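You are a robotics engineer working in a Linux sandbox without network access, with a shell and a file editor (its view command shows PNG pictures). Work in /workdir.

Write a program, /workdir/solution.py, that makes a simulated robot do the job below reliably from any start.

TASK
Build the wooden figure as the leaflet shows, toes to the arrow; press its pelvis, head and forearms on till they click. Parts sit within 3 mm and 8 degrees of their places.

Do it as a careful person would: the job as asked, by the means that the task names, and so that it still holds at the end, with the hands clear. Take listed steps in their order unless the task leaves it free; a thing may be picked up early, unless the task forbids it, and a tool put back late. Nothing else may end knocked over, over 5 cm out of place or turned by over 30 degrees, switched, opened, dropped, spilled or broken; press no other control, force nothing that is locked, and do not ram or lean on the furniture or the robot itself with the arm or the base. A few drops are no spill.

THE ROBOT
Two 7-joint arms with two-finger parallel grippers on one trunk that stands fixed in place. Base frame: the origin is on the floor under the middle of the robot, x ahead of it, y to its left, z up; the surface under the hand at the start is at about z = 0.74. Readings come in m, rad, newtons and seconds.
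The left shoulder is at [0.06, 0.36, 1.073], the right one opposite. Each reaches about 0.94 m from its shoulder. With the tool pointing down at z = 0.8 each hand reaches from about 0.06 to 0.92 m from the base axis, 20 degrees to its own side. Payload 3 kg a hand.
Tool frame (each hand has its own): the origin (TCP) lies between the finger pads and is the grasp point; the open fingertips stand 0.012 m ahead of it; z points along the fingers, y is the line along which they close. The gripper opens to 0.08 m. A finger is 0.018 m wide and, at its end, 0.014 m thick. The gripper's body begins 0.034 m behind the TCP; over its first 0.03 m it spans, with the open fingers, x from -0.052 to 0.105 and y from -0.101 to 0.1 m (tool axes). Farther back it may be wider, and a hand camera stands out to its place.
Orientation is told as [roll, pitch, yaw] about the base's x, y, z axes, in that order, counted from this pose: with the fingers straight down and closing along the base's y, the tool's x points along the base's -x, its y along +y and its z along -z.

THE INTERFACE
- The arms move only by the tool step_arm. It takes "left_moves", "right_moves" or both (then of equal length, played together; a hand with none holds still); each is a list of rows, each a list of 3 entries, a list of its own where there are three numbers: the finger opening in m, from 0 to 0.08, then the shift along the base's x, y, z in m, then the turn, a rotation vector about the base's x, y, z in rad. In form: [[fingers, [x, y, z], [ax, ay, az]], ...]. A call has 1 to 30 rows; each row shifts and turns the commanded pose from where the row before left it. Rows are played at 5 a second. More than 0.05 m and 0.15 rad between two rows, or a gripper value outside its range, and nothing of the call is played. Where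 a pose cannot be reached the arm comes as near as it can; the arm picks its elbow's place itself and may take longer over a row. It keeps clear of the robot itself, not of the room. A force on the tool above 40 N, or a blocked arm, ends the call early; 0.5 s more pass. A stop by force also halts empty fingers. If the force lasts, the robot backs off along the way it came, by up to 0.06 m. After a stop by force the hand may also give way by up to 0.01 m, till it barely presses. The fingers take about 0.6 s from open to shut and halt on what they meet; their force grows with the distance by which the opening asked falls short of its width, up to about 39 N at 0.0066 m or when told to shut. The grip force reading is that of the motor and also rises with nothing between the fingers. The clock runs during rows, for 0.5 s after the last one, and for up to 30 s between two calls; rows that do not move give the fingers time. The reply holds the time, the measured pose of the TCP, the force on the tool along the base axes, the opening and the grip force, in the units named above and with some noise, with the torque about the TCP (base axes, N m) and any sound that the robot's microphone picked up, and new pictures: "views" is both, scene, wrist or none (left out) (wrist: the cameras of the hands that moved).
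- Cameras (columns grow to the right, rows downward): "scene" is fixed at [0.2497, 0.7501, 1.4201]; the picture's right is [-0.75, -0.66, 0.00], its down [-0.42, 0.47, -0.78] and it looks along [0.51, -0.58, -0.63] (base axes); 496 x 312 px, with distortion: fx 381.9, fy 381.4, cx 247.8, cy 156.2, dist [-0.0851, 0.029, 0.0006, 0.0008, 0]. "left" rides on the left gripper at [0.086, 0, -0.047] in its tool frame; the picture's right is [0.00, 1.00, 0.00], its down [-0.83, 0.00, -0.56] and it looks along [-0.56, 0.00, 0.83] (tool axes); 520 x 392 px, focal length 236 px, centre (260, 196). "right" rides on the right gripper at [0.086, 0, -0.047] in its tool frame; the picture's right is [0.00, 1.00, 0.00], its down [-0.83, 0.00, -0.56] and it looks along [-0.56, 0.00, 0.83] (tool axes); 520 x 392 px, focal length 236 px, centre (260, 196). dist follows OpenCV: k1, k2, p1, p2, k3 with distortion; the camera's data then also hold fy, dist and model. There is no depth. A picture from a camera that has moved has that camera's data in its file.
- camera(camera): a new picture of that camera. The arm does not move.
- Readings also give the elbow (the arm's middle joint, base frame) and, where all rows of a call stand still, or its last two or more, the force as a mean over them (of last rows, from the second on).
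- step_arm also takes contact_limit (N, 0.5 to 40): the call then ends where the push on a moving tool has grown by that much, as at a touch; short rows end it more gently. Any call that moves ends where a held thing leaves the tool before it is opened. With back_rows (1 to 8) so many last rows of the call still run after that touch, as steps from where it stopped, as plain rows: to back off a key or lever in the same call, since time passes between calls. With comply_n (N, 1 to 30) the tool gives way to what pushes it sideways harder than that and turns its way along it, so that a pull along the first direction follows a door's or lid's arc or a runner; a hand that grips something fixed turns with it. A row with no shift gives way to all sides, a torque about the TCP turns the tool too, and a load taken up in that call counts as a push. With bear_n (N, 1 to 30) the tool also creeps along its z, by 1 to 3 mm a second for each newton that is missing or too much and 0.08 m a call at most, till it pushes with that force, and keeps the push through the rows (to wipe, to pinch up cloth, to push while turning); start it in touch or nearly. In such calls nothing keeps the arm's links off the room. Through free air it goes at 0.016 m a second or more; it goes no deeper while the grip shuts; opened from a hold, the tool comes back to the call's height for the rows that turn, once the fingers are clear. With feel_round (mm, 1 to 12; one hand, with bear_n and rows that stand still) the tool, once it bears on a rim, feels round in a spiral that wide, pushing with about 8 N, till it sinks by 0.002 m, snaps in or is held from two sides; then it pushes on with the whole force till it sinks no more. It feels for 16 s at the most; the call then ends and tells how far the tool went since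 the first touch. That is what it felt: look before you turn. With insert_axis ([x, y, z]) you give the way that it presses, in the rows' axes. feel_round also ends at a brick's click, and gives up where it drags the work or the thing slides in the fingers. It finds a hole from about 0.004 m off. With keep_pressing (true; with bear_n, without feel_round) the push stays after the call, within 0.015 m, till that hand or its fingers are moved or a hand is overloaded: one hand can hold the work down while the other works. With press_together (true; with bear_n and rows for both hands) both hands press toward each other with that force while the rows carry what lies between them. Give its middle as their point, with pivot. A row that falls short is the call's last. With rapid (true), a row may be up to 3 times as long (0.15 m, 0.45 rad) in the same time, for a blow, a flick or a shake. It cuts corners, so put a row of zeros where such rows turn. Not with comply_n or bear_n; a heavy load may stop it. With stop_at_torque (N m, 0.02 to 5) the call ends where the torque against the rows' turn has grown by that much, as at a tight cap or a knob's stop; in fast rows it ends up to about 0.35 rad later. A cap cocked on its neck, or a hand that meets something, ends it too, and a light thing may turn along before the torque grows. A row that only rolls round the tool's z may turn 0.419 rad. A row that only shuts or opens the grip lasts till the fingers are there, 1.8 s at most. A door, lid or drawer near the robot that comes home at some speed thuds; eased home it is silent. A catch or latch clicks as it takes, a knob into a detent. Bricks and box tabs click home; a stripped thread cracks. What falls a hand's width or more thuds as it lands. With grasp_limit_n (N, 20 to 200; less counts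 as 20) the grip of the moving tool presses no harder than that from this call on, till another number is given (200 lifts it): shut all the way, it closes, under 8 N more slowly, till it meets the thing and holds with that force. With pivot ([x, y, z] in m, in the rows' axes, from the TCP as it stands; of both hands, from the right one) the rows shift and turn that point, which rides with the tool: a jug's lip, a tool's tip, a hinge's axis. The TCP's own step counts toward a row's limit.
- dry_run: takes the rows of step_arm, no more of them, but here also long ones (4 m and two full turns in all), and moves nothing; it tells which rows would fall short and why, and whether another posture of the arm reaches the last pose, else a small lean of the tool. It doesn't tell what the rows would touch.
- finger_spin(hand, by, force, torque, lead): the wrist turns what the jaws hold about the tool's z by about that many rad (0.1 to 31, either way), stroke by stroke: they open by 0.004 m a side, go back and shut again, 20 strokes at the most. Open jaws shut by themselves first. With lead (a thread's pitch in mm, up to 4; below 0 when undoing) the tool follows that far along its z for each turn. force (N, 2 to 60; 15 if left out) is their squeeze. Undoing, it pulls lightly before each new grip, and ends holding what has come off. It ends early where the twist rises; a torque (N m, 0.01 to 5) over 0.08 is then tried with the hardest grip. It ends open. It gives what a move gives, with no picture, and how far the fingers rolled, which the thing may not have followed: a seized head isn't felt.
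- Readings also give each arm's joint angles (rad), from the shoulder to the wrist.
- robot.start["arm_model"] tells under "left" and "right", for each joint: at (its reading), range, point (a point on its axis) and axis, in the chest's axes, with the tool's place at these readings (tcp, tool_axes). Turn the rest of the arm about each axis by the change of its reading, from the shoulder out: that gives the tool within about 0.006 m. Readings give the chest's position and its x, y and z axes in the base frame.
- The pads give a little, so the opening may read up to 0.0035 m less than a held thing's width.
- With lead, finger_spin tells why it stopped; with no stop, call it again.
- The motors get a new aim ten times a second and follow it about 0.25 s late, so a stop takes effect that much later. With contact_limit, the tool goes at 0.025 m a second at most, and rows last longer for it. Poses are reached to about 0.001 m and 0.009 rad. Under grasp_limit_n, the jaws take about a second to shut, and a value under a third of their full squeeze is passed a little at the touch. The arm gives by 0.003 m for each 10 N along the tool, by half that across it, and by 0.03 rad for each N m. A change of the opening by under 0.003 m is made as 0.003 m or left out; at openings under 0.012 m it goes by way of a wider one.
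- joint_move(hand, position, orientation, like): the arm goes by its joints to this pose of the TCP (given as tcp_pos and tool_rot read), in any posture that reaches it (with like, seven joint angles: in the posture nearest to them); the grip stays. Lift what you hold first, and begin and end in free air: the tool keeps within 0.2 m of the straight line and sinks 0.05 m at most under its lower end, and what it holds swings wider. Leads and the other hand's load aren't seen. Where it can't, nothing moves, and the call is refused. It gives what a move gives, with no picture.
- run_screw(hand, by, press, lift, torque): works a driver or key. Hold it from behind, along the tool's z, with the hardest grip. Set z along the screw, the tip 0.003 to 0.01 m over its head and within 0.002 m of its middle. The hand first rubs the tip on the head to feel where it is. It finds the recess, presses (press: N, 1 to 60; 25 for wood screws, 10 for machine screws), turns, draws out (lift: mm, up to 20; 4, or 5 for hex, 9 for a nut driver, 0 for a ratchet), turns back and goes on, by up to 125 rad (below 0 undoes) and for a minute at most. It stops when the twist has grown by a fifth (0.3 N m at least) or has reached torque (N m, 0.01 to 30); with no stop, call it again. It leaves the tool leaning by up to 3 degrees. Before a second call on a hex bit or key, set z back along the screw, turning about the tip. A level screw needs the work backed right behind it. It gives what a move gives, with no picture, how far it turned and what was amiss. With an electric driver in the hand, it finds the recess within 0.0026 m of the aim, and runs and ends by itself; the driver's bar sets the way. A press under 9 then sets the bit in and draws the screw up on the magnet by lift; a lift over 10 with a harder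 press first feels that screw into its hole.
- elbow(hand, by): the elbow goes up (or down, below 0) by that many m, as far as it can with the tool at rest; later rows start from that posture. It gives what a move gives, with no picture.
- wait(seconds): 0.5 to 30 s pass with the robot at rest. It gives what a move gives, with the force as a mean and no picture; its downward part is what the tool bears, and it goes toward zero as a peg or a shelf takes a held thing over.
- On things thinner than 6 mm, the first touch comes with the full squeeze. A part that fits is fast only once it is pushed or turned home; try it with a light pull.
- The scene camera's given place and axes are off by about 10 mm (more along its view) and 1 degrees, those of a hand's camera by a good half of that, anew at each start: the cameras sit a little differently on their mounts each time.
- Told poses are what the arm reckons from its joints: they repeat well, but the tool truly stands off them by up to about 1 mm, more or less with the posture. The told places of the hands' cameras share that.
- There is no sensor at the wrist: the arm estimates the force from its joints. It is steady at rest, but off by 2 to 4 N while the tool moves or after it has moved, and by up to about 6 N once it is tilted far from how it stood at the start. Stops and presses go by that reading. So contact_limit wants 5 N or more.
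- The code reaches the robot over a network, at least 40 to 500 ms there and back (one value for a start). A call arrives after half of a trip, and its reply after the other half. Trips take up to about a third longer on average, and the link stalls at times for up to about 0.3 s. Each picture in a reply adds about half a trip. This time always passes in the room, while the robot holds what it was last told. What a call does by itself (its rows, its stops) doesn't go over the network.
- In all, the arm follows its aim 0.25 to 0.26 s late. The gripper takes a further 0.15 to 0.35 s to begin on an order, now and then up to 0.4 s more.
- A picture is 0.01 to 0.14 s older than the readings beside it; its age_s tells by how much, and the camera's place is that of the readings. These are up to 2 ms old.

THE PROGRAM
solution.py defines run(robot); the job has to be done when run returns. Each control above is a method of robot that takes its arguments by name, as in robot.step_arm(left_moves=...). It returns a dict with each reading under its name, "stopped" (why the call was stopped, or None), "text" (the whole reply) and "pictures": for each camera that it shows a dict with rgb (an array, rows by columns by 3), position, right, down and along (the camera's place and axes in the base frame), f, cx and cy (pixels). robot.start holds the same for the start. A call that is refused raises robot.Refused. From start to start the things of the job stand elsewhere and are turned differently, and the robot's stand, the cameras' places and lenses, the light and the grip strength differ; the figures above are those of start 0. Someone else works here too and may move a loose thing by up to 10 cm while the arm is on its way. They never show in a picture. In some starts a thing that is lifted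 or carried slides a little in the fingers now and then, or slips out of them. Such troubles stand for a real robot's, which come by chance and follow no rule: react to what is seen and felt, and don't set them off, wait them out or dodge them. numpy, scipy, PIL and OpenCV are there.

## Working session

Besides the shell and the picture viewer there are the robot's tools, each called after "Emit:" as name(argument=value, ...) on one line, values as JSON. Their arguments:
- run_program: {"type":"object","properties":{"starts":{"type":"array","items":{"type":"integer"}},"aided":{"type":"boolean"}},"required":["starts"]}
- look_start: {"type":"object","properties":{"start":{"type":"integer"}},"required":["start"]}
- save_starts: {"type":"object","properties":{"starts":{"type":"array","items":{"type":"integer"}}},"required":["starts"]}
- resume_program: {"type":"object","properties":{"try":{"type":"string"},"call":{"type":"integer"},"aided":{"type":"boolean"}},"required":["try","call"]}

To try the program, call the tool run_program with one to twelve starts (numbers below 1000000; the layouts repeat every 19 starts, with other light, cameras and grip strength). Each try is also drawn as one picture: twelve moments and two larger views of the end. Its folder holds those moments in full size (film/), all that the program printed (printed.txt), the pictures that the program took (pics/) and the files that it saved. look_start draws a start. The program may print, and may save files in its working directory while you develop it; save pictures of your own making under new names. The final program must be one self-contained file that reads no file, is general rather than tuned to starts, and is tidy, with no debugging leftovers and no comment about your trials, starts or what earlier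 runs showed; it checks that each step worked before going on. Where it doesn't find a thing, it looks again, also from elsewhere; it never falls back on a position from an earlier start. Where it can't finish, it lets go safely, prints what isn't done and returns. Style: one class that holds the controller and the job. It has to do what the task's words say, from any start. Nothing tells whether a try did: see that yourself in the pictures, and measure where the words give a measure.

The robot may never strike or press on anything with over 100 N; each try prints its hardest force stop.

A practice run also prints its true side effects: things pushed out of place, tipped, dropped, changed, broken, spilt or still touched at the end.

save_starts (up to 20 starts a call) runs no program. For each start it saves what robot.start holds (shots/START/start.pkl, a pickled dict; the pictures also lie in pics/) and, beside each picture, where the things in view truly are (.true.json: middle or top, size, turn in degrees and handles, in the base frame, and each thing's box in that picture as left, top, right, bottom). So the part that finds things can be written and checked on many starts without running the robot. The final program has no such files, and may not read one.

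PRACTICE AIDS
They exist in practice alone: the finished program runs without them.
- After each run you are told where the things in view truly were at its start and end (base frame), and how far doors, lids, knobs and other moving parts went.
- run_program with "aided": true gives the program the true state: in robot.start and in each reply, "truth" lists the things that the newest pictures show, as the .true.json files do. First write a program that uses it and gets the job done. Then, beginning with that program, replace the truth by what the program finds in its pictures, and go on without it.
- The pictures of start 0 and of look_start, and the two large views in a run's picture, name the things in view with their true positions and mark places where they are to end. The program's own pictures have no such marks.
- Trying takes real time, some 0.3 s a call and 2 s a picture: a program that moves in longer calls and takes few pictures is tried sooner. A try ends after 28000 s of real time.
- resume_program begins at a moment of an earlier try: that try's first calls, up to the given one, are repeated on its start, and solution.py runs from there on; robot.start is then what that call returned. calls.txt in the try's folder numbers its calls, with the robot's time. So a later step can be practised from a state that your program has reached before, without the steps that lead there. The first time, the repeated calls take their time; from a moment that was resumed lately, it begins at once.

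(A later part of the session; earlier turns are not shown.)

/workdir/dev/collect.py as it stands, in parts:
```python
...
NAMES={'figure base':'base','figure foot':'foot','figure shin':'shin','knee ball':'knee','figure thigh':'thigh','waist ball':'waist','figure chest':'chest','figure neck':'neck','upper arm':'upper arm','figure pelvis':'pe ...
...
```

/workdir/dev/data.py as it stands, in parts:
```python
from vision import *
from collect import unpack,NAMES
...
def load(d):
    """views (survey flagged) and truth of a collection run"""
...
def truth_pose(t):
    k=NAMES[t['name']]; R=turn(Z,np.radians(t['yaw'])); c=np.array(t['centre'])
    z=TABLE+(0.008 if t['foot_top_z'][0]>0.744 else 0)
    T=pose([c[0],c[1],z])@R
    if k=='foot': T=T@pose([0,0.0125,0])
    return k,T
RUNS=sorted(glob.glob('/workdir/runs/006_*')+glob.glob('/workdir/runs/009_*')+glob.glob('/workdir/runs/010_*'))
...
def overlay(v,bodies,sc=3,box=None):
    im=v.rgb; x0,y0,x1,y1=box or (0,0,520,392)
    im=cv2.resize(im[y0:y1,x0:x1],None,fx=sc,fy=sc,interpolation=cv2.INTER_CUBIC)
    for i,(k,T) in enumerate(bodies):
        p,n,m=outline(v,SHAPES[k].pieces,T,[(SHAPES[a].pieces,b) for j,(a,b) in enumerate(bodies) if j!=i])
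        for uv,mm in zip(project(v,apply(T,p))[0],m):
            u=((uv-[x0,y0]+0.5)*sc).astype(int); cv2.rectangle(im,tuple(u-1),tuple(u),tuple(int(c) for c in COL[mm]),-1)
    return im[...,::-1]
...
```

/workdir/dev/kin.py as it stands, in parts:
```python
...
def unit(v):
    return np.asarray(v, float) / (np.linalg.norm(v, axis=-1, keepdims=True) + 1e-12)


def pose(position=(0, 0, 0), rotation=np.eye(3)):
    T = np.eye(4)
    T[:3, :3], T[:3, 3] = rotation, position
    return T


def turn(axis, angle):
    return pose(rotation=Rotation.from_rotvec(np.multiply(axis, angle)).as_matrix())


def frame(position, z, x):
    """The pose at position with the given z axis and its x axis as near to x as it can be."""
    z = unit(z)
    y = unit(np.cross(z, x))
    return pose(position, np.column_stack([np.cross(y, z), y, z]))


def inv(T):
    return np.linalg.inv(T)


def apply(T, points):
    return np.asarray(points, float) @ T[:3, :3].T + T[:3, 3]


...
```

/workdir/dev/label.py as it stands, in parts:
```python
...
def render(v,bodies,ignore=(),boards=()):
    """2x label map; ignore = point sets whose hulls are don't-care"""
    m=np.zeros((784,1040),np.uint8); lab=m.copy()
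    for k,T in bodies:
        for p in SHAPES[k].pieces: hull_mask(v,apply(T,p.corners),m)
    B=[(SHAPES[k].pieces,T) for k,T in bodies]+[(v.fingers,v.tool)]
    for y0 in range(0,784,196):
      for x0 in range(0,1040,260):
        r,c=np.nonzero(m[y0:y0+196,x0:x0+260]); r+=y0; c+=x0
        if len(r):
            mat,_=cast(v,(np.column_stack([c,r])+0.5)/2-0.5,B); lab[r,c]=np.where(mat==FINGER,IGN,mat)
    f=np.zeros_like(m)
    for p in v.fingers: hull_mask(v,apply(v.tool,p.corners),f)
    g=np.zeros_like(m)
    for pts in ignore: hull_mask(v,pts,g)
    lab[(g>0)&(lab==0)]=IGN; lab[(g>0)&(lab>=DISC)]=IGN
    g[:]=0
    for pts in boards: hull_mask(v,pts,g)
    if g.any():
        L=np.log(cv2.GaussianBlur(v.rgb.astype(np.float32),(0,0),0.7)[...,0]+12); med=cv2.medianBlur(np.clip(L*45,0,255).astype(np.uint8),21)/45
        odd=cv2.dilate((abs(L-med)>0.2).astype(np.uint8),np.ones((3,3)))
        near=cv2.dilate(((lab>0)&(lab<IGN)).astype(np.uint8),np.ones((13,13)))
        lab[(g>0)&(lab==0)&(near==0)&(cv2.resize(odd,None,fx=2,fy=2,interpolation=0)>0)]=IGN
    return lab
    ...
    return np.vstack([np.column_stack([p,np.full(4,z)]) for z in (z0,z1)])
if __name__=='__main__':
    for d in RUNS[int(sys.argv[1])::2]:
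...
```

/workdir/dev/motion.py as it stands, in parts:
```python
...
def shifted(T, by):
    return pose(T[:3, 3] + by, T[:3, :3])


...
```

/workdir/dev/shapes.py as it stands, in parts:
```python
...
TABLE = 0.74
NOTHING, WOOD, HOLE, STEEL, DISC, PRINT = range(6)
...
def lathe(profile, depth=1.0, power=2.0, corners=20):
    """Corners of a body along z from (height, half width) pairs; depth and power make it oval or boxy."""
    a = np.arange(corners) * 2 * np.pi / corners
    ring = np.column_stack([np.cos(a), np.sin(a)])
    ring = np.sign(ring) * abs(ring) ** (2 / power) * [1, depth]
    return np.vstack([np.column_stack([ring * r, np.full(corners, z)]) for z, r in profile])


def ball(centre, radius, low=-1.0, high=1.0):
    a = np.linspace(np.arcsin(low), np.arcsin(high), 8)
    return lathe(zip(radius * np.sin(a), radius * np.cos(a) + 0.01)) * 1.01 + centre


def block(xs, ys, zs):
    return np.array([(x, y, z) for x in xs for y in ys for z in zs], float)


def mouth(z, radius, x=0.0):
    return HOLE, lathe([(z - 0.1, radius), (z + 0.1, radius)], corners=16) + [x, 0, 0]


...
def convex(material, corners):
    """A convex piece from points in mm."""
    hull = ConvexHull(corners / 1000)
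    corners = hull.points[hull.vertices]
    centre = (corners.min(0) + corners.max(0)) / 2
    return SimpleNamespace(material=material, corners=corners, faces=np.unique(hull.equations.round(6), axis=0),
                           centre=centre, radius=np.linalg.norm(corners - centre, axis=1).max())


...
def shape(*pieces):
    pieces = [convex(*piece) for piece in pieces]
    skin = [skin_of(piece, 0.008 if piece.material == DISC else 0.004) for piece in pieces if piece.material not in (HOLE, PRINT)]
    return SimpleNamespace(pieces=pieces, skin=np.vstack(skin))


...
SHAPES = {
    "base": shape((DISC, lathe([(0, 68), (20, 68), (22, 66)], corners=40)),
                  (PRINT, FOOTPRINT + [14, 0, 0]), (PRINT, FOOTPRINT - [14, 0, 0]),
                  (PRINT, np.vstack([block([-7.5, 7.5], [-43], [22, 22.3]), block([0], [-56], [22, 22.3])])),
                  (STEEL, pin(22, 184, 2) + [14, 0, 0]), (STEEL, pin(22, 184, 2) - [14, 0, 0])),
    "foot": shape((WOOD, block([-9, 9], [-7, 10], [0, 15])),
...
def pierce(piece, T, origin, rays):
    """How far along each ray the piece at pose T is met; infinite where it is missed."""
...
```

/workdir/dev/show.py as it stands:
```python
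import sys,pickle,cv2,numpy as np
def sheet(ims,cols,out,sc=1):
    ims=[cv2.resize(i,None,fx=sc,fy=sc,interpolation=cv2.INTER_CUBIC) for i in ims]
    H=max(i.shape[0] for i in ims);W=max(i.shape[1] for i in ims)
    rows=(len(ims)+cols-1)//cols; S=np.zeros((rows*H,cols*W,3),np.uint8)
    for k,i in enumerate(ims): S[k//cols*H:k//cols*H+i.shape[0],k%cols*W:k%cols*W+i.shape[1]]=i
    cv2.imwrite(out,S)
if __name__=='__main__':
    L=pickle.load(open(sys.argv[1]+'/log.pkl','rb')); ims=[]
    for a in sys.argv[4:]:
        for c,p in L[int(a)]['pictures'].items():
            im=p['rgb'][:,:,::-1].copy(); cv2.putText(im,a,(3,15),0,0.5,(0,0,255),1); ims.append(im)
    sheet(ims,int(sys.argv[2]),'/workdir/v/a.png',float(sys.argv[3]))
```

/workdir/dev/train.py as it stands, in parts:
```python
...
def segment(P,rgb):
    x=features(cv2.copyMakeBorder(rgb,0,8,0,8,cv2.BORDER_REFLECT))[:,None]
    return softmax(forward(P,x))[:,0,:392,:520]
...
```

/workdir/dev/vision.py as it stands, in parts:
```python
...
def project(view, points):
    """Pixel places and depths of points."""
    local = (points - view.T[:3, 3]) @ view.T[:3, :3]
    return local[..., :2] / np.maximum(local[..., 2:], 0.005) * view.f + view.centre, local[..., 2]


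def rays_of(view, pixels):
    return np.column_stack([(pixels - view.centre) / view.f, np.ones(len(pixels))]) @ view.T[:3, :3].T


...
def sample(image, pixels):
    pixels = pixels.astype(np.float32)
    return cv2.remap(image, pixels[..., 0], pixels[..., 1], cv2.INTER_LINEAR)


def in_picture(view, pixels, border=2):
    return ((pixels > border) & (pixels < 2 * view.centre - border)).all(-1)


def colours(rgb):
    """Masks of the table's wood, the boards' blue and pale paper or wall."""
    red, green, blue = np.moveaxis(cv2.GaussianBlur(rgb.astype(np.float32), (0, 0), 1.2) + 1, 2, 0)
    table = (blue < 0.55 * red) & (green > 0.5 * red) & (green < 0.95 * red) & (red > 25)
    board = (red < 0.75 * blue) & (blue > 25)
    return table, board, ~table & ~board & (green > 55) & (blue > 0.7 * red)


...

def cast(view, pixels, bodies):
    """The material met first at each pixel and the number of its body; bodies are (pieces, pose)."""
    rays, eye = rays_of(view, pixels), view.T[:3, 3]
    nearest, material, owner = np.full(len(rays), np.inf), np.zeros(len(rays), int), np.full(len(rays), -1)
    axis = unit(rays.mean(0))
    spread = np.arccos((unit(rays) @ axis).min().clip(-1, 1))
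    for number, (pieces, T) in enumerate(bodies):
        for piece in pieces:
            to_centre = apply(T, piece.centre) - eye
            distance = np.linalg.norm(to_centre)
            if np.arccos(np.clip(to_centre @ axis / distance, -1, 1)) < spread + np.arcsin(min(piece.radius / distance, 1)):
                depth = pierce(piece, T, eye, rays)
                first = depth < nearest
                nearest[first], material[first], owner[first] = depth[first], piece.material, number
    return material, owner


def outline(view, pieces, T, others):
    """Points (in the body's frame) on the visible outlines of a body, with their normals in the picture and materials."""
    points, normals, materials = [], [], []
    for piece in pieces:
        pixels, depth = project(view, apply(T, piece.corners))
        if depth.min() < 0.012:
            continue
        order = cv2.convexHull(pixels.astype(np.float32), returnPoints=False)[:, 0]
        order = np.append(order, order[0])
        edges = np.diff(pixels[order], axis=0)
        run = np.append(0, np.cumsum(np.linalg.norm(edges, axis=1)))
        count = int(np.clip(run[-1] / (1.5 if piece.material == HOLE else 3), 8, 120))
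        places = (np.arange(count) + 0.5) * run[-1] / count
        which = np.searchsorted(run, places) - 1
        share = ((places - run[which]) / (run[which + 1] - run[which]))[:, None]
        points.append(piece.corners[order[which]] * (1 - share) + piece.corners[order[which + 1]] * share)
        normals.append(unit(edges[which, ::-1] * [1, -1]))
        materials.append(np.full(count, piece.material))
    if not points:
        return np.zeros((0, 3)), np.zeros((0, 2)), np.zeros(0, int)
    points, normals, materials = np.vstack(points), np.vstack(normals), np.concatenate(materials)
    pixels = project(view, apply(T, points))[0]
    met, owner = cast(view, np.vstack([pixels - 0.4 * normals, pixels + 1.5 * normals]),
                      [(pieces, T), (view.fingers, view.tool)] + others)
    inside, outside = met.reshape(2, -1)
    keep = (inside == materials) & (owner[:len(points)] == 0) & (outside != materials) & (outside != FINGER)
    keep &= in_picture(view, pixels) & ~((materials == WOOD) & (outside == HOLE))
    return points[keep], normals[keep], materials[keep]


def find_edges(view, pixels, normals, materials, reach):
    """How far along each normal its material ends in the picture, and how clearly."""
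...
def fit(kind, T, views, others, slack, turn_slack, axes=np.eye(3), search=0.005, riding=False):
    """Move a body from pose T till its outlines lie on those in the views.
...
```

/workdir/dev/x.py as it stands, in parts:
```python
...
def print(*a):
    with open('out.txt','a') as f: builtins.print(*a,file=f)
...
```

```bash
cd /workdir; sed -i 's/board = (red < 0.75 \* blue) \& (blue > 25)/board = (red < 0.85 * blue) \& (blue > 25)/' dev/vision.py
cat > dev/find.py <<'E'
from vision import *
from scipy import ndimage
from scipy.optimize import linear_sum_assignment

BOARD = TABLE + 0.008
STOCK = ["foot", "foot", "shin", "shin", "knee", "knee", "thigh", "thigh", "pelvis", "waist", "chest", "neck", "head",
         "upper arm", "upper arm", "forearm", "forearm"]
UPWARD = {"foot": (Z, -Z, X, -X), "shin": (Z, -Z, Y), "knee": (Z, Y, Y + Z), "thigh": (Z, -Z, Y), "pelvis": (Z, Y),
          "waist": (Z, Y, Y + Z), "chest": (Z, -Z, Y), "neck": (Z, Y), "head": (Z, Y), "upper arm": (Z, Y),
          "forearm": (Z, Y, X)}


def share_seen(views, masks, points, reach=0.6):
    """For a grid of points, the mean of the views' masks (0 to 255) where they show them, and how many do."""
    total, count = np.zeros((2,) + points.shape[:2], np.float32)
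    for view, mask in zip(views, masks):
        pixels, depth = project(view, points)
        seen = sample(view.clear, pixels) * (depth > 0.02) * (depth < reach)
        total += seen * sample(mask, pixels).astype(np.float32) / 255
        count += seen
    return total / np.maximum(count, 1), count


def level_grid(xs, ys, z):
    return block(xs, ys, [z]).reshape(len(xs), len(ys), 3)


def regions(mask, grid, least):
    """Corner points, on the grid, of the mask's regions of more than so many cells; the largest first."""
    mask = cv2.morphologyEx(mask.astype(np.uint8), cv2.MORPH_OPEN, np.ones((7, 7)))
    contours = sorted(cv2.findContours(mask, cv2.RETR_EXTERNAL, cv2.CHAIN_APPROX_SIMPLE)[0], key=cv2.contourArea)[::-1]
    return [grid[c[:, 0, 1], c[:, 0, 0], :2].astype(np.float32) for c in contours if cv2.contourArea(c) > least]


def find_scenery(views):
    """The table's edges, the peg boards (pose and half sizes) and points on the leaflet's easel."""
    xs, ys = np.arange(0.2, 1.35, 0.002), np.arange(-0.85, 0.7, 0.002)
    grid = level_grid(xs, ys, (TABLE + BOARD) / 2)
    masks = np.array([colours(view.rgb) for view in views], np.uint8) * 255
    table, board, paper = [share_seen(views, masks[:, k], grid, 0.9)[0] > 0.6 for k in range(3)]
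    across, along = xs[table[:, abs(ys) < 0.45].mean(1) > 0.25], ys[table.mean(0) > 0.15]
    front, back, right = across.min(), across.max(), along.min()
    inside = (grid[..., 0] > front) & (grid[..., 0] < back) & (grid[..., 1] > right)
    boards = []
    for region in regions(board & inside, grid, 3000):
        middle, size, angle = cv2.minAreaRect(region)
        boards.append((pose([*middle, BOARD]) @ turn(Z, np.radians(angle)), np.array(size) / 2 + 0.003))
    easel = [np.zeros((0, 3))]
    for region in regions(paper & inside, grid, 8000)[:1]:
        corners = cv2.approxPolyDP(cv2.convexHull(region), 0.008, True)[:, 0]
        edges = np.roll(corners, -1, 0) - corners
        lower = edges[:, 1].argmin()
        T = frame([*corners[lower], TABLE], Z, [*edges[lower], 0])
        points = block(np.arange(-0.01, np.linalg.norm(edges[lower]) + 0.015, 0.008), np.arange(0, 0.24, 0.008), np.arange(0, 0.26, 0.008))
        top = np.minimum(2.0 * points[:, 1] + 0.008, 0.25)
        shell = (points[:, 2] > top - 0.016) | (points[:, 0] == points[0, 0]) | (points[:, 0] == points[-1, 0])
        easel.append(apply(T, points[shell & (points[:, 2] <= top)]))
    return (front, back, right), boards, np.vstack(easel)


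def board_distance(boards, points):
    """How far points lie beside the nearest board; below zero over it."""
    return np.min([(abs(apply(inv(T), points)[..., :2]) - half).max(-1) for T, half in boards], 0, initial=1.0)


def find_pegs(views, boards):
    """Places on the boards where something small stands out in all views."""
    marks, pegs = [], []
    for view in views:
        light = (45 * np.log(cv2.GaussianBlur(view.rgb[..., 2].astype(np.float32), (0, 0), 0.6) + 10)).astype(np.uint8)
        marks.append(cv2.multiply(cv2.absdiff(light, cv2.medianBlur(light, 11)), 20))
    for T, half in boards:
        grid = apply(T, level_grid(*[np.arange(0.01 - h, h - 0.01, 0.001) for h in half], 0.002))
        mark = cv2.GaussianBlur(share_seen(views, marks, grid, 0.45)[0], (0, 0), 1)
        pegs += list(grid[(mark > 0.33) & (mark == ndimage.maximum_filter(mark, 21))])
    return pegs


def nearest_views(views, point, count):
    """The views that show a point best, from ways that differ."""
    seen = []
    for view in views:
        pixels, depth = project(view, point + 0.015 * np.vstack([X, -X, Y, -Y]))
        if depth.min() > 0.03 and in_picture(view, pixels).all() and sample(view.clear, pixels[None]).all():
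            seen.append(view)
    lines = np.array([view.T[:3, 3] - point for view in seen]).reshape(-1, 3)
    cost, chosen = np.linalg.norm(lines, axis=1), []
    for _ in range(min(count, len(seen))):
        chosen.append(seen[cost.argmin()])
        best = cost.argmin()
        cost = cost * (1 + 0.5 * np.exp(-(np.linalg.norm(unit(lines) - unit(lines[best]), axis=1) / 0.3) ** 2))
        cost[best] = np.inf
    return chosen


def judge(views, middle, radius, step, others):
    """A function that tells how much more of the views (in square mm each) a body near the middle would explain."""
    samples = []
    for view in views:
        centre, depth = project(view, middle)
        steps = np.arange(-radius, radius, step) * view.f / depth
        pixels = block(centre[0] + steps, centre[1] + steps, [0])[:, :2] + 0.3 * np.outer(np.tile(steps, len(steps)), [0.1, 0])
        pixels = pixels[in_picture(view, pixels)]
        if len(pixels):
            belief = np.array([sample(layer, pixels[None])[0] for layer in view.maps]) / 255
            belief = np.vstack([belief, np.full(len(pixels), 0.5)])
            material, _, depth = cast(view, pixels, others + [(view.fingers, view.tool)])
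            samples.append((view.T[:3, 3], rays_of(view, pixels), belief, material, depth))

    def gain(kind, T):
        total = 0.0
        for eye, rays, belief, before, nearest in samples:
            after = before
            for piece in SHAPES[kind].pieces:
                depth = pierce(piece, T, eye, rays)
                after, nearest = np.where(depth < nearest, piece.material, after), np.minimum(depth, nearest)
            changed = np.nonzero(after != before)[0]
            total += (belief[after[changed], changed] - belief[before[changed], changed]).sum()
            total += (2 * belief[HOLE, after == HOLE] - 1).sum()
        return total * (1000 * step) ** 2 / max(len(samples), 1)

    return gain


def resting(kind, upward, heading, place):
    """The pose in which a part rests at a place with the given way of its own pointing up."""
    R = turn(Z, heading) @ inv(frame([0, 0, 0], upward, -Y if abs(unit(upward)[2]) > 0.9 else Z))
    middle = apply(R, SHAPES[kind].middle)
    return shifted(R, place - [middle[0], middle[1], apply(R, SHAPES[kind].skin)[:, 2].min()])


def guesses(kind, place, heading, headings=4):
    """Poses in which a part may rest at a place, where the wood that was seen stretches along heading."""
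    for upward in UPWARD[kind]:
        on_end = abs(unit(upward)[2]) > 0.9
        count = 1 if on_end and kind not in ("foot", "chest", "pelvis", "forearm") else 8 if kind in ("knee", "waist", "neck") else headings
        for k in range(count):
            yield resting(kind, upward, heading + 2 * np.pi * k / count, place)


def identify(views, cloud, kinds, ground, others):
    """For a cloud of wooden points, each kind's best pose there and how well it explains the views."""
    middle = cloud.mean(0)
    views = nearest_views(views, middle, 4)
    others = [(pieces, T) for pieces, T in others if np.linalg.norm(T[:2, 3] - middle[:2]) < 0.2]
    stretch = np.linalg.eigh(np.cov(cloud[:, :2].T))[1][:, 1]
    radius = np.linalg.norm(cloud - middle, axis=1).max() + 0.015
    rough, fine = judge(views, middle, radius, radius / 20, others), judge(views, middle, radius, radius / 40, others)
    trials = [(rough(kind, T), kind, T) for kind in kinds
              for T in guesses(kind, np.append(middle[:2], ground), np.arctan2(stretch[1], stretch[0]))]
    trials.sort(key=lambda trial: -trial[0])
    found, tried = {}, []
    for score, kind, T in trials:
        if score > 0.55 * trials[0][0] > 0 and tried.count(kind) < 3 and len(tried) < 9:
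            tried.append(kind)
            on_end = abs(T[2, 2]) > 0.99
            T = fit(kind, T, views, others, [0.004, 0.004, 0.001 if on_end else 0.003], [0.01, 0.01, 0.4] if on_end else 0.25)[0]
            found[kind] = max(found.get(kind, (-np.inf, T)), (fine(kind, T), T), key=lambda result: result[0])
    return found


def wooden_clouds(views, boards, low, high, bodies):
    """Clouds of points in a stretch of the table that look wooden in all views and belong to no known body."""
    xs, ys, zs = np.arange(low[0], high[0], 0.004), np.arange(low[1], high[1], 0.004), TABLE + np.arange(0.005, 0.08, 0.006)
    points = block(xs, ys, zs).reshape(len(xs), -1, 3)
    share, count = share_seen(views, [view.maps[WOOD] for view in views], points, 0.55)
    solid = (share > 0.72) & (count >= 2)
    free = ~((board_distance(boards, points[solid]) < 0) & (points[solid][:, 2] < BOARD))
    for pieces, T in bodies:
        for piece in pieces:
            free &= (apply(inv(T), points[solid]) @ piece.faces[:, :3].T + piece.faces[:, 3]).max(1) > 0.005
    solid[solid] = free
    labels, count = ndimage.label(solid.reshape(len(xs), len(ys), -1))
    labels, points = labels[labels > 0], points[solid]
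    return [cloud for cloud in (points[labels == k + 1] for k in range(count)) if len(cloud) >= 10 and cloud[:, 2].min() < TABLE + 0.04]


def find_parts(views, kinds, boards, low, high, bodies):
    """The loose parts, out of the given kinds, that the views show in a stretch of the table: (kind, pose) pairs."""
    results = []
    for cloud in wooden_clouds(views, boards, low, high, bodies):
        ground = BOARD if board_distance(boards, cloud.mean(0)) < 0 else TABLE
        results.append(identify(views, cloud, set(kinds), ground, bodies))
    scores = np.array([[max(result.get(kind, (0,))[0], 0) for kind in kinds] for result in results]).reshape(-1, len(kinds))
    return [(kinds[k], results[n][kinds[k]][1]) for n, k in zip(*linear_sum_assignment(-scores)) if scores[n, k] > 60], results


def find_base(views):
    """The pose of the figure's base, or None."""
    grid = level_grid(np.arange(0.25, 1.05, 0.004), np.arange(-0.65, 0.65, 0.004), TABLE + 0.022)
    share, count = share_seen(views, [cv2.add(view.maps[DISC], view.maps[PRINT]) for view in views], grid)
    disc = cv2.getStructuringElement(cv2.MORPH_ELLIPSE, (35, 35)).astype(np.float32)
    match = cv2.filter2D(share * (count > 0), -1, disc / disc.sum())
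    if match.max() < 0.5:
        return None
    middle = grid[np.unravel_index(match.argmax(), match.shape)]
    views = nearest_views(views, middle, 4)
    gain = judge(views, middle, 0.06, 0.003, [])
    T = max((pose([*middle[:2], TABLE]) @ turn(Z, yaw) for yaw in np.arange(0, 2 * np.pi, np.pi / 12)), key=lambda T: gain("base", T))
    T, share, _ = fit("base", T, views, [], [0.005, 0.005, 0.001], [0.003, 0.003, 0.2], search=0.008)
    return T if share > 0.4 else None
E
python - <<'E'
s=open('/workdir/dev/vision.py').read()
s=s.replace("    return material, owner\n","    return material, owner, nearest\n").replace("met, owner = cast(","met, owner, _ = cast(")
s=s.replace('"""The material met first at each pixel and the number of its body; bodies are (pieces, pose)."""','"""The material met first at each pixel, the number of its body and its depth; bodies are (pieces, pose)."""')
s=s.replace("def cast(",'''def clear_mask(view):
    """Where the fingers leave the picture free."""
    clear = np.ones(view.rgb.shape[:2], np.uint8)
    for piece in view.fingers:
        cv2.fillConvexPoly(clear, cv2.convexHull(project(view, apply(view.tool, piece.corners))[0].astype(np.int32)), 0)
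    return clear


def cast(''')
open('/workdir/dev/vision.py','w').write(s)
s=open('/workdir/dev/shapes.py').read()
s=s.replace("    return SimpleNamespace(pieces=pieces, skin=np.vstack(skin))","""    wood = [piece for piece in pieces if piece.material in (WOOD, DISC)]
    middle = np.average([piece.inside for piece in wood], 0, [piece.volume for piece in wood])
    return SimpleNamespace(pieces=pieces, skin=np.vstack(skin), middle=middle)""")
s=s.replace("""    return SimpleNamespace(material=material, corners=corners, faces=np.unique(hull.equations.round(6), axis=0),
""","""    cones = hull.points[hull.simplices] - centre
    inside = centre + np.average(cones.sum(1) / 4, 0, abs(np.linalg.det(cones)))
    return SimpleNamespace(material=material, corners=corners, faces=np.unique(hull.equations.round(6), axis=0),
                           inside=inside, volume=hull.volume,
""")
open('/workdir/dev/shapes.py','w').write(s)
s=open('/workdir/dev/label.py').read().replace("mat,_=cast","mat,_,_=cast"); open('/workdir/dev/label.py','w').write(s)
s=open('/workdir/dev/data.py').read().replace("from vision import *","from find import *").replace("if __name__","""def seg(V,net):
    import train
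    P=pickle.load(open(net,'rb'))
    for v in V:
        p=train.segment(P,v.rgb); p[WOOD]+=p[HOLE]; v.maps=(p*255).clip(0,255).astype(np.uint8); v.clear=clear_mask(v)
if __name__"""); open('/workdir/dev/data.py','w').write(s)
E
cat > dev/t7.py <<'E'
from data import *
def compare(found,tr,verbose=True):
    out=[]; used=set()
    for t in tr:
        if t['name'] not in NAMES: continue
        k=NAMES[t['name']]; c=np.array(t['centre'])
        def cen(kk,T):
            s=np.vstack([p.corners for p in SHAPES[kk].pieces]); return apply(T,(s.min(0)+s.max(0))/2)
        ds=[np.linalg.norm(cen(kk,T)-c) for kk,T in found]; i=int(np.argmin(ds)); kk,T=found[i]
        if ds[i]>0.02: out.append(f'MISS {k} {c}'); continue
        used.add(i); tilt=np.degrees(np.arccos(T[2,2].clip(-1,1))); yaw=np.degrees(np.arctan2(T[1,0],T[0,0]))-t['yaw']; per={'foot':360,'base':360,'chest':180,'forearm':180}.get(k,0)
        dy=(yaw+per/2)%per-per/2 if per else 0
        if kk!=k or ds[i]>0.0025 or (abs(tilt-t['tilt'])>5 and not(k in('neck','knee','waist') and abs(tilt+t['tilt']-180)<5)) or abs(dy)>(20 if k=='forearm' else 6): out.append(f"{k}->{kk} d{ds[i]*1000:.1f} tilt{tilt:.0f}/{t['tilt']} yaw{dy:.0f}")
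    out+=[f'EXTRA {kk} {T[:3,3]}' for i,(kk,T) in enumerate(found) if i not in used and kk!='forearm']
    return out
if __name__=='__main__':
  for d in eval(sys.argv[2]):
    V,tr=load(d); V=[v for v in V if v.survey]; seg(V,sys.argv[1]); t=time.time()
    edges,boards,easel=find_scenery(V); pegs=find_pegs(V,boards); t1=time.time(); Tb=find_base(V)
    found,res=find_parts(V,STOCK,boards,(edges[0],edges[2]),(1.0,0.62),[(SHAPES['base'].pieces,Tb)])
    print(d[-2:],np.round(edges,2),len(boards),len(pegs),easel[0],len(res),len(found),f'{t1-t:.0f}s {time.time()-t1:.0f}s',compare(found+[('base',Tb)],tr),flush=True)
E
export OPENBLAS_NUM_THREADS=1; sleep 400; tail -2 /tmp/tr0.txt; python dev/t7.py dev/net0.pkl 'RUNS[:3]'
```

```text
12500 0.1959 904
13000 0.192 942
19 [ 0.49  1.21 -0.52] 2 19 [0.88 0.61 0.74] 17 17 1s 11s ['waist->waist d2.9 tilt7/0 yaw0', 'pelvis->pelvis d3.5 tilt94/96 yaw0']
20 [ 0.49  1.22 -0.57] 2 19 [0.87 0.49 0.74] 17 17 1s 10s ['knee->knee d1.3 tilt14/0 yaw0']
21 [ 0.3   1.02 -0.52] 2 17 [0.68 0.59 0.74] 17 17 1s 10s ['foot->foot d1.1 tilt180/0 yaw-177', 'thigh->thigh d1.0 tilt180/0 yaw0', 'chest->chest d2.6 tilt0/0 yaw0', 'head->head d3.0 tilt87/88 yaw0']
```

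```bash
cd /workdir; export OPENBLAS_NUM_THREADS=1; sleep 190; tail -1 /tmp/tr0.txt; cat > dev/t8.py <<'E'
# fits every part with all near views, saves poses; then residuals per kind and height
from data import *
net=sys.argv[1]; RES=[]
for d in RUNS[int(sys.argv[2])::2]:
    V,tr=load(d); seg(V,net); S=[v for v in V if v.survey]
    edges,boards,easel=find_scenery(S); B=[truth_pose(t) for t in tr if t['name'] in NAMES and t['tilt']<5]
    rest=list(STOCK)
    for k,_ in B:
        if k!='base': rest.remove(k)
    n=len(B); found,res=find_parts(V,rest,boards,(edges[0],edges[2]),(1.0,0.62),[(SHAPES[k].pieces,T) for k,T in B]); B+=found
    print(d[-2:],len(B),[(k,round(np.degrees(np.arccos(T[2,2])))) for k,T in found],flush=True)
    for i,(k,T) in enumerate(B):
        O=[(SHAPES[a].pieces,b) for j,(a,b) in enumerate(B) if j!=i]; up=abs(T[2,2])>0.99; c=apply(T,SHAPES[k].middle)
        T=fit(k,T,nearest_views(V,c,8),O,[0.002,0.002,0.0003 if up else 0.002],[0.001,0.001,0.05 if i<n else 0.3] if up else 0.1,search=0.003)[0]; B[i]=(k,T)
        for v in nearest_views(V,c,8):
            dist=np.linalg.norm(v.T[:3,3]-c)
            if dist>(0.22 if k!='base' else 0.3): continue
            Tv,sh,cnt=fit(k,T,[v],O,[0.001,0.001,0.0001],[0.0005,0.0005,0.002],axes=v.T[:3,:3] if k!='base' else np.eye(3),search=0.002)
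            if sh<0.5: continue
            p,nn,m=outline(v,SHAPES[k].pieces,Tv,O); px,dp=project(v,apply(Tv,p)); off,cl=find_edges(v,px,nn,m,4.0)
            n3=unit(np.column_stack([nn*v.f,-((px-v.centre)*nn).sum(1)]))@v.T[:3,:3].T@Tv[:3,:3]
            sc=dp/np.linalg.norm(np.column_stack([nn*v.f,-((px-v.centre)*nn).sum(1)]),axis=1)
            RES.append((k,p[cl>0.4]*1000,n3[cl>0.4],m[cl>0.4],(off*sc)[cl>0.4]*1000,sh))
    pickle.dump(B,open(d+'/bodies.pkl','wb'))
pickle.dump(RES,open(f'/tmp/res{sys.argv[2]}.pkl','wb'))
E
(python dev/t8.py dev/net0.pkl 0 > /tmp/l0.txt 2>&1 &  python dev/t8.py dev/net0.pkl 1 >/tmp/l1.txt 2>&1; wait); cat /tmp/l0.txt /tmp/l1.txt; tail -1 /tmp/tr0.txt
cat > dev/t9.py <<'E'
from data import *
R=pickle.load(open('/tmp/res0.pkl','rb'))+pickle.load(open('/tmp/res1.pkl','rb'))
for k in SHAPES:
    r=[x for x in R if x[0]==k]; p,n,m,e=[np.concatenate([x[i] for x in r]) for i in (1,2,3,4)]
    print(k,len(r),'share %.2f'%np.median([x[5] for x in r]),'rms %.2f'%(1.48*np.median(abs(e))),*[f'm{mm}:{np.median(e[m==mm]):.2f}' for mm in np.unique(m)])
    if k=='base': continue
    w=m==WOOD; top=p[w,2].max(); step=max(top/10,2)
    print('   ',*[f'{z+step/2:.0f}:{np.median(e[s]):.2f}' for z in np.arange(0,top,step) if (s:=w&(abs(p[:,2]-z-step/2)<=step/2)).sum()>15])
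E
python dev/t9.py
```

```text
16000 0.1764 1162
19 18 [('pelvis', 94), ('head', 91), ('forearm', 0), ('forearm', 0)]
21 18 [('forearm', 0), ('forearm', 0), ('head', 88), ('pelvis', 90)]
24 18 [('head', 86), ('forearm', 0), ('pelvis', 96)]
29 18 [('pelvis', 99), ('head', 91), ('forearm', 0)]
34 17 [('pelvis', 94)]
38 18 [('pelvis', 96), ('head', 92), ('forearm', 0)]
40 18 [('forearm', 0), ('forearm', 0), ('head', 86), ('pelvis', 93)]
42 18 [('forearm', 1), ('forearm', 0), ('head', 82), ('pelvis', 95)]
44 18 [('pelvis', 96), ('head', 96)]
46 18 [('head', 87), ('pelvis', 98), ('forearm', 0), ('upper arm', 94)]
48 18 [('pelvis', 102), ('head', 93)]
20 18 [('head', 93), ('forearm', 0), ('forearm', 0), ('pelvis', 96), ('thigh', 84)]
23 18 [('forearm', 0), ('head', 100), ('pelvis', 94)]
27 18 [('head', 91), ('pelvis', 98), ('upper arm', 91)]
32 18 [('forearm', 0), ('forearm', 1), ('pelvis', 95), ('head', 90)]
35 18 [('head', 91), ('forearm', 0), ('forearm', 0), ('pelvis', 89)]
39 18 [('head', 89), ('pelvis', 97), ('thigh', 84)]
41 18 [('pelvis', 95), ('head', 97)]
43 18 [('head', 92), ('pelvis', 98)]
45 18 [('pelvis', 93), ('forearm', 0), ('head', 89)]
47 18 [('forearm', 0), ('pelvis', 96), ('head', 93)]
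16000 0.1764 1162
base 60 share 0.94 rms 0.50 m3:0.16 m4:-0.11 m5:-0.15
foot 82 share 0.97 rms 0.39 m1:0.08 m2:0.01
    1:-0.09 3:-0.04 5:-0.06 7:0.14 9:0.79 11:0.92 13:-0.05 15:0.02
shin 91 share 0.94 rms 0.46 m1:0.24 m2:-0.06
    3:-0.03 9:0.15 15:0.16 20:0.17 26:0.20 32:0.23 38:0.17 44:0.38 49:0.27 55:0.56
knee 68 share 1.00 rms 0.30 m1:-0.09 m2:-0.15
    1:-0.18 3:-0.13 5:-0.11 7:0.05 9:-0.13 11:-0.08 13:0.05 15:0.20
thigh 79 share 0.94 rms 0.43 m1:0.20 m2:-0.04
    3:0.09 9:-0.04 15:-0.12 20:-0.11 26:-0.06 32:0.11 38:0.15 44:0.29 49:0.42 55:0.68
pelvis 32 share 0.76 rms 0.86 m1:0.12 m2:-0.28 m3:-0.44
    2:-0.04 5:0.81 9:0.77 13:1.07 16:0.86 20:0.60 23:0.81 27:0.49 31:-0.13 34:-1.36
waist 36 share 1.00 rms 0.33 m1:-0.17 m2:-0.10
    1:-0.66 3:-0.52 5:-0.30 7:-0.14 9:-0.07 11:-0.14 13:-0.05 15:-0.07 17:-0.16
chest 27 share 0.94 rms 0.47 m1:-0.13 m2:-0.22 m3:-0.18
    3:-0.66 8:-0.43 13:-0.26 18:-0.14 23:-0.20 28:-0.09 33:-0.14 38:0.21 43:-0.11 48:-0.13
neck 27 share 0.98 rms 0.35 m1:0.21 m2:-0.09
    1:-0.01 3:0.11 5:0.08 7:0.14 9:0.29 11:0.41 13:0.59
head 29 share 0.97 rms 0.46 m1:0.30 m2:-0.15
    2:0.28 6:0.45 10:0.29 14:0.28 18:0.20 23:0.25 27:0.24 31:0.44 35:0.52 39:0.20
upper arm 105 share 0.97 rms 0.42 m1:0.20 m2:-0.68 m3:0.17
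    3:0.16 8:0.19 13:0.24 18:0.31 23:0.30 28:0.29 33:0.42 38:0.41 43:0.43 49:0.06
forearm 58 share 0.96 rms 0.68 m1:0.45
    4:0.38 11:0.52 18:0.60 25:0.51 32:0.38 39:0.45 46:0.67 53:0.59 60:0.30 67:0.36
```

```bash
cd /workdir; export OPENBLAS_NUM_THREADS=1; cat > dev/t10.py <<'E'
from data import *
from show import sheet
import train
P=pickle.load(open(sys.argv[1],'rb')); want=eval(sys.argv[2]); C={k:[] for k in want}
for d in RUNS[10:]:
    V,tr=load(d); B=pickle.load(open(d+'/bodies.pkl','rb'))
    for v in V: v.clear=clear_mask(v)
    for i,(k,T) in enumerate(B):
        if k in want:
            c=apply(T,SHAPES[k].middle)
            for v in nearest_views(V,c,2): C[k].append((np.linalg.norm(v.T[:3,3]-c),v,T,[b for j,b in enumerate(B) if j!=i]))
ims=[]
for k,n in want.items():
    for dist,v,T,O in sorted(C[k],key=lambda c:c[0])[:n]:
        seg([v],sys.argv[1]); T=fit(k,T,[v],[(SHAPES[a].pieces,b) for a,b in O],0.001,0.001 if abs(T[2,2])>0.99 else 0.02,search=0.002)[0]
        px=project(v,apply(T,np.vstack([p.corners for p in SHAPES[k].pieces if p.material==WOOD])))[0]; c=(px.min(0)+px.max(0))/2; r=int(np.ptp(px,axis=0).max()/2+8)
        x0,y0=np.clip(c-r,0,[520-2*r,392-2*r]).astype(int); ims.append(cv2.resize(overlay(v,[(k,T)],300/(2*r),(x0,y0,x0+2*r,y0+2*r)),(300,300)))
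sheet(ims,6,'v/a.png')
E
rm v/a.png; python dev/t10.py dev/net0.pkl "{'foot':6,'pelvis':6,'head':3,'forearm':3,'chest':3,'thigh':2,'upper arm':1}" && ls v/a.png
```

```text
v/a.png
```

View /workdir/v/a.png

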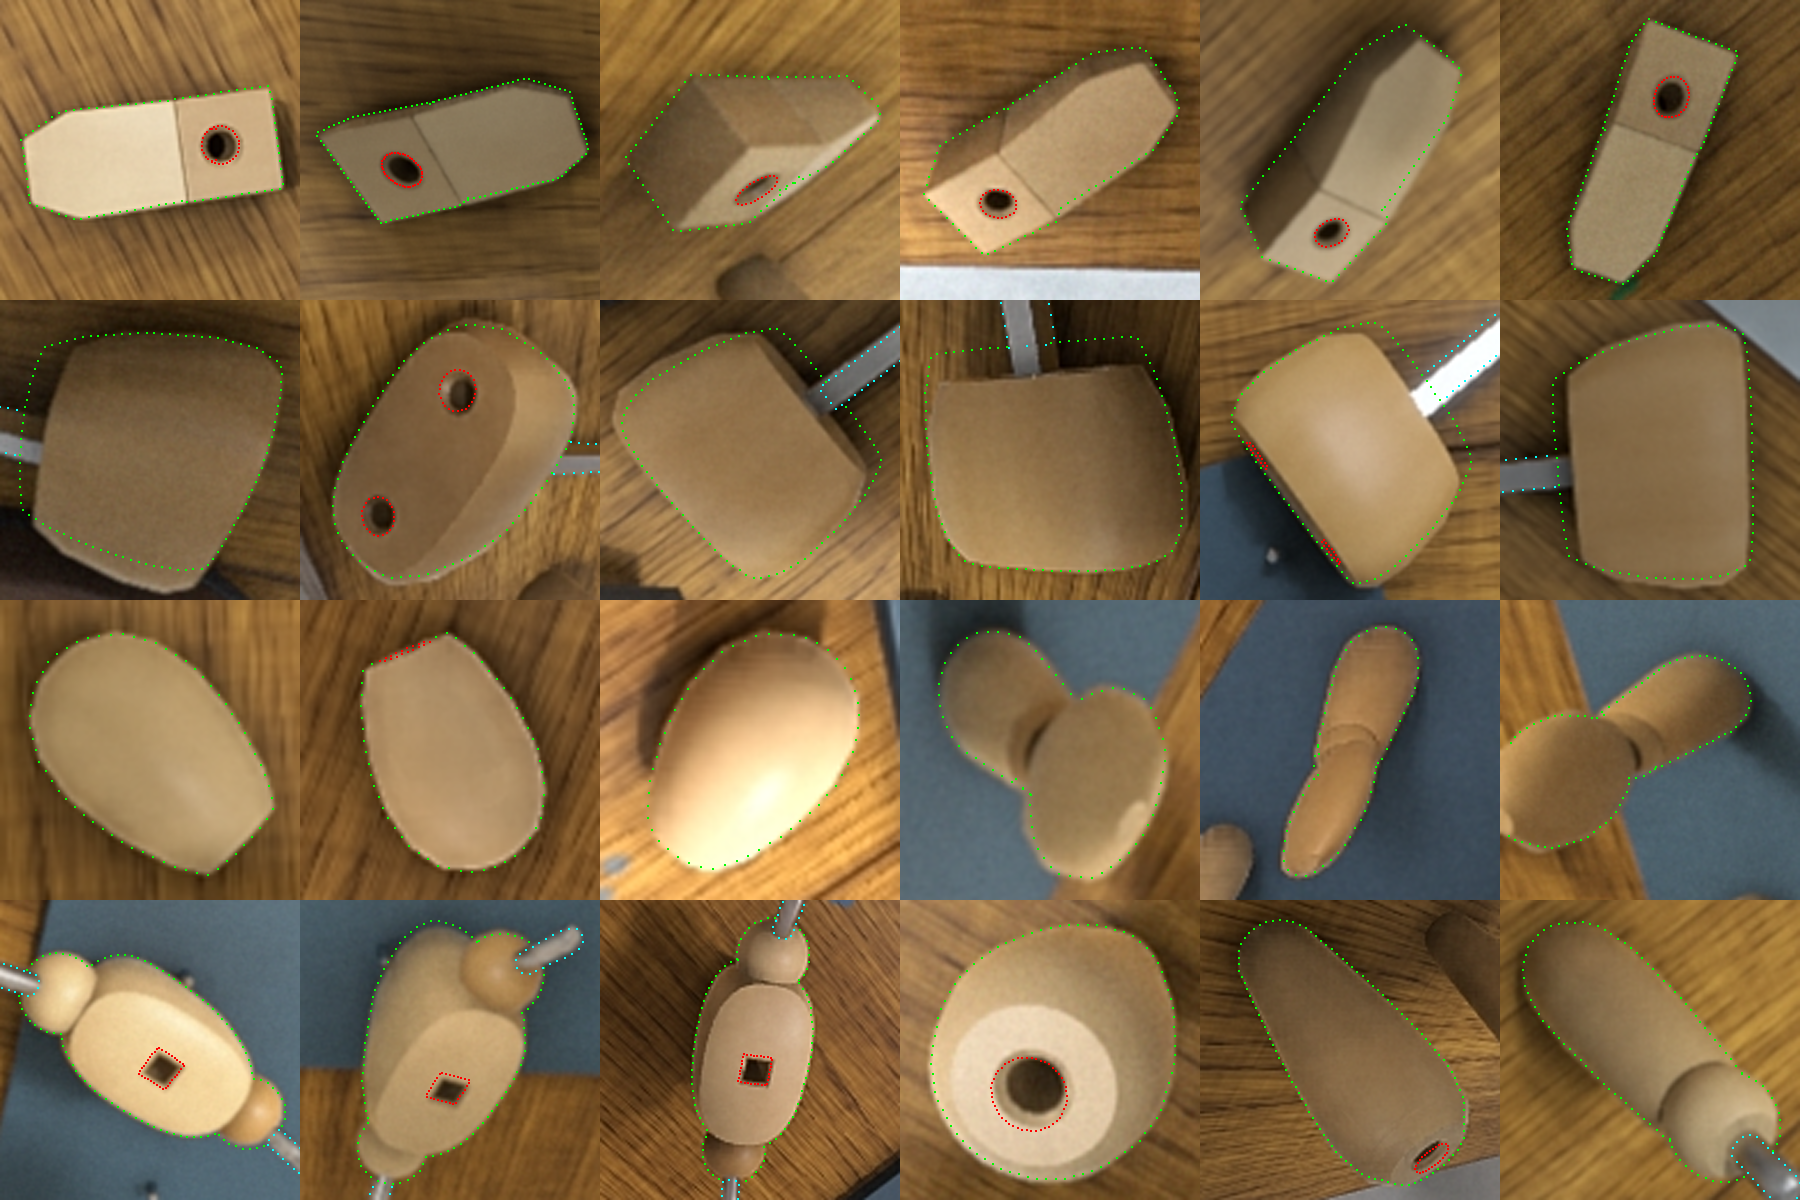

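```bash
cd /workdir; export OPENBLAS_NUM_THREADS=1; cat > dev/refine.py <<'E'
from data import *
def sh2(side,p): return frame([p[0]*side,0,p[1]],[np.cos(p[2]/57.3)*side,0,np.sin(p[2]/57.3)],[side,0,-1])
def tb(zs,p): return [(WOOD,lathe(list(zip(zs,p)))),mouth(0,p[-1]),mouth(zs[-1],p[-1])]
PAR={
'foot':([9,10,7,10,27,8,6,35,6.5,3.2,15],lambda p:[(WOOD,block([-p[0],p[0]],[-p[2],p[1]],[0,15])),(WOOD,np.vstack([block([-p[0],p[0]],[-p[2]],[0,p[10]]),block([-p[3],p[3]],[-p[4]],[0,p[5]]),block([-p[6],p[6]],[-p[7]],[0,p[8]])])),mouth(0,p[9]),mouth(15,p[9])]),
'shin':([6.4,7.2,9.1,10,9.7,8.8,6.5,3.3],lambda p:tb([0,3,27,40,50,55,58],p)),
'thigh':([7.3,8.5,10,11.3,12,12,10.8,7,3.3],lambda p:tb([0,3,15,27,40,48,54,58],p)),
'neck':([7,8.5,8.5,7,5],lambda p:tb([0,2,10,12],p)),
'knee':([9,7,3.2],lambda p:[(WOOD,ball([0,0,p[1]],p[0],-p[1]/p[0],p[1]/p[0])),mouth(0,p[2]),mouth(2*p[1],p[2])]),
'waist':([13,8.5,5],lambda p:[(WOOD,ball([0,0,p[1]],p[0],-p[1]/p[0],p[1]/p[0])),mouth(0,p[2]),mouth(2*p[1],p[2])]),
'pelvis':([23.5,25.3,26,25.3,23.5,21,32,0.558*26,2.6*5,2.6,3.4],lambda p:[(WOOD,lathe(list(zip([0,4,10,19,27,p[6]],p)),p[7]/26,p[8]/5,28)),(STEEL,block([-p[9],p[9]],[-p[9],p[9]],[p[6],127])),mouth(0,p[10],14),mouth(0,p[10],-14)]),
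'chest':([20,22.2,24.8,26.5,26,24,49.5,0.604*26,2.6*5,29.7,42,40,9.5,27,2.4,3.8],lambda p:[(WOOD,lathe(list(zip([0,10,20,32,42,p[6]],p)),p[7]/26,p[8]/5,28))]+[(WOOD,ball(sh2(s,p[9:])[:3,3],p[12])) for s in (1,-1)]+[(STEEL,apply(sh2(s,p[9:]),pin(9,p[13],p[14]))) for s in (1,-1)]+[(HOLE,block([-p[15],p[15]],[-p[15],p[15]],[z-.1,z+.1])) for z in (0,p[6])]),
'head':([8,10.6,13,14.3,14.5,13.2,10.3,6,1.5,4.8],lambda p:[(WOOD,lathe(list(zip([0,5,12,19,25,31,36,39.5,41],p)))),mouth(0,p[-1])]),
'upper arm':([7,8.3,9,8.3,6.5,42,46.5,7,4.55,2,3.0],lambda p:[(WOOD,lathe(list(zip([0,3,10,25,p[5]],p)))),(WOOD,ball([0,0,p[6]],p[7],-0.8,p[8]/p[7])),(STEEL,pin(p[6]+p[8],61,p[9])),mouth(0,p[10])]),
'forearm':([6,7,7.6,5.3,38,42,5,8.3,4,14,57],lambda p:[(WOOD,lathe(list(zip([0,3,10,p[4]],p)))),(WOOD,ball([0,0,p[5]],p[6])),(WOOD,ball([0,0,0],1)*p[7:10]+[0,0,p[10]]),mouth(0,2.8)]),
}
if __name__=='__main__':
    C={k:[] for k in PAR}
    for d in RUNS[10:]:
        V,tr=load(d); B=pickle.load(open(d+'/bodies.pkl','rb')); seg(V,sys.argv[1])
        for v in V: v.rgb=None
        for i,(k,T) in enumerate(B):
            if k in PAR:
                c=apply(T,SHAPES[k].middle); W=nearest_views(V,c,6); near=[v for v in W if np.linalg.norm(v.T[:3,3]-c)<0.24]
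                if near: C[k].append([T,W,near,[(SHAPES[a].pieces,b) for j,(a,b) in enumerate(B) if j!=i and np.linalg.norm(b[:2,3]-c[:2])<0.2]])
    for k in sys.argv[2].split(','):
        p0=np.array(PAR[k][0],float); p=p0.copy(); f=PAR[k][1]
        for it in range(5):
            SHAPES[k]=shape(*f(p)); base=f(p); pert=[f(p+0.05*e) for e in np.eye(len(p))]; A=[];E=[]
            for inst in C[k]:
                T,W,near,O=inst; up=abs(T[2,2])>0.999
                T=inst[0]=fit(k,T,W,O,[0.003,0.003,0.00005 if up else 0.002],[0.0003,0.0003,0.1] if up else 0.1,search=0.004 if it==0 else 0.002)[0]
                for v in near:
                    Tv,sh,_=fit(k,T,[v],O,[0.001,0.001,0.00005],[0.0003,0.0003,0.001],axes=v.T[:3,:3],search=0.002)
                    if sh<0.5: continue
                    q,nn,m=outline(v,SHAPES[k].pieces,Tv,O); px,dp=project(v,apply(Tv,q)); off,cl=find_edges(v,px,nn,m,5.0)
                    n3=np.column_stack([nn*v.f,-((px-v.centre)*nn).sum(1)]); e=1000*off*dp/np.linalg.norm(n3,axis=1); n3=unit(n3)@v.T[:3,:3].T@Tv[:3,:3]
                    sup=lambda S:np.array([(n3@c.T).max(1) for _,c in S])
                    h=sup(base); own=(abs(h-1000*(q*n3).sum(1))+100*(np.array([b[0] for b in base])[:,None]!=m)).argmin(0); ix=np.arange(len(e))
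                    J=np.array([(sup(S)-h)[own,ix]/0.05 for S in pert]).T; A.append(J[cl>0.4]); E.append(e[cl>0.4])
            A,E=np.vstack(A),np.concatenate(E); w=1/(1+(E/0.8)**2); lam=0.002*len(E)
            p+=1.3*np.linalg.solve(A.T@(A*w[:,None])+lam*np.eye(len(p)),A.T@(w*E)-0.3*lam*(p-p0))
        print(k,len(C[k]),'rms %.2f'%(1.48*np.median(abs(E))),p.round(1).tolist(),flush=True)
E
(python dev/refine.py dev/net0.pkl foot,shin,thigh,neck,knee > /tmp/l0.txt 2>&1 &  python dev/refine.py dev/net0.pkl 'waist,pelvis,chest,head,upper arm,forearm' >/tmp/l1.txt 2>&1; wait); cat /tmp/l0.txt /tmp/l1.txt; python - <<'E'
import sys; sys.path.insert(0,'/workdir/dev')
from data import *
V,tr=load(RUNS[16]); print({t['name']:(t['size'],t['foot_top_z']) for t in tr})
E
```

```text
foot 20 rms 0.33 [9.0, 10.0, 7.0, 10.0, 26.6, 8.6, 5.6, 34.8, 6.4, 3.3, 15.0]
shin 19 rms 0.29 [5.8, 7.3, 9.1, 10.4, 9.9, 9.1, 7.9, 3.2]
thigh 19 rms 0.29 [7.1, 8.5, 9.9, 11.2, 12.2, 12.2, 11.0, 7.9, 3.3]
neck 10 rms 0.30 [6.3, 8.6, 8.8, 8.2, 4.8]
knee 18 rms 0.27 [8.9, 6.7, 3.1]
waist 10 rms 0.30 [12.8, 8.3, 4.9]
pelvis 9 rms 0.56 [24.1, 26.6, 27.5, 26.3, 23.8, 20.2, 32.1, 14.4, 13.4, 2.2, 3.2]
chest 11 rms 0.33 [18.7, 22.5, 24.7, 26.4, 26.3, 23.1, 50.7, 15.9, 12.4, 29.1, 40.8, 40.2, 9.6, 27.0, 2.3, 3.7]
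head 9 rms 0.31 [8.6, 11.2, 13.5, 14.7, 14.9, 13.7, 11.4, 6.6, 1.6, 4.8]
upper arm 22 rms 0.31 [7.5, 8.6, 9.4, 8.6, 7.1, 42.6, 45.6, 7.2, 5.3, 2.2, 2.7]
forearm 18 rms 0.28 [5.9, 7.5, 8.2, 5.7, 38.3, 41.2, 5.5, 8.8, 4.7, 15.3, 56.2]
{'figure base': ([0.136, 0.136, 0.184], [0.74, 0.924]), 'figure foot': ([0.02, 0.045, 0.015], [0.74, 0.755]), 'figure shin': ([0.02, 0.02, 0.058], [0.74, 0.798]), 'knee ball': ([0.018, 0.018, 0.014], [0.74, 0.754]), 'figure thigh': ([0.024, 0.024, 0.058], [0.748, 0.806]), 'waist ball': ([0.026, 0.026, 0.017], [0.748, 0.765]), 'figure chest': ([0.101, 0.032, 0.06], [0.74, 0.8]), 'figure neck': ([0.017, 0.017, 0.012], [0.74, 0.752]), 'upper arm': ([0.018, 0.018, 0.061], [0.74, 0.801]), 'figure pelvis': ([0.052, 0.029, 0.127], [0.728, 0.771]), 'figure head': ([0.029, 0.029, 0.041], [0.734, 0.773]), 'figure forearm': ([0.017, 0.015, 0.071], [0.748, 0.819]), 'peg board': ([0.192, 0.132, 0.018], [0.74, 0.757])}
```

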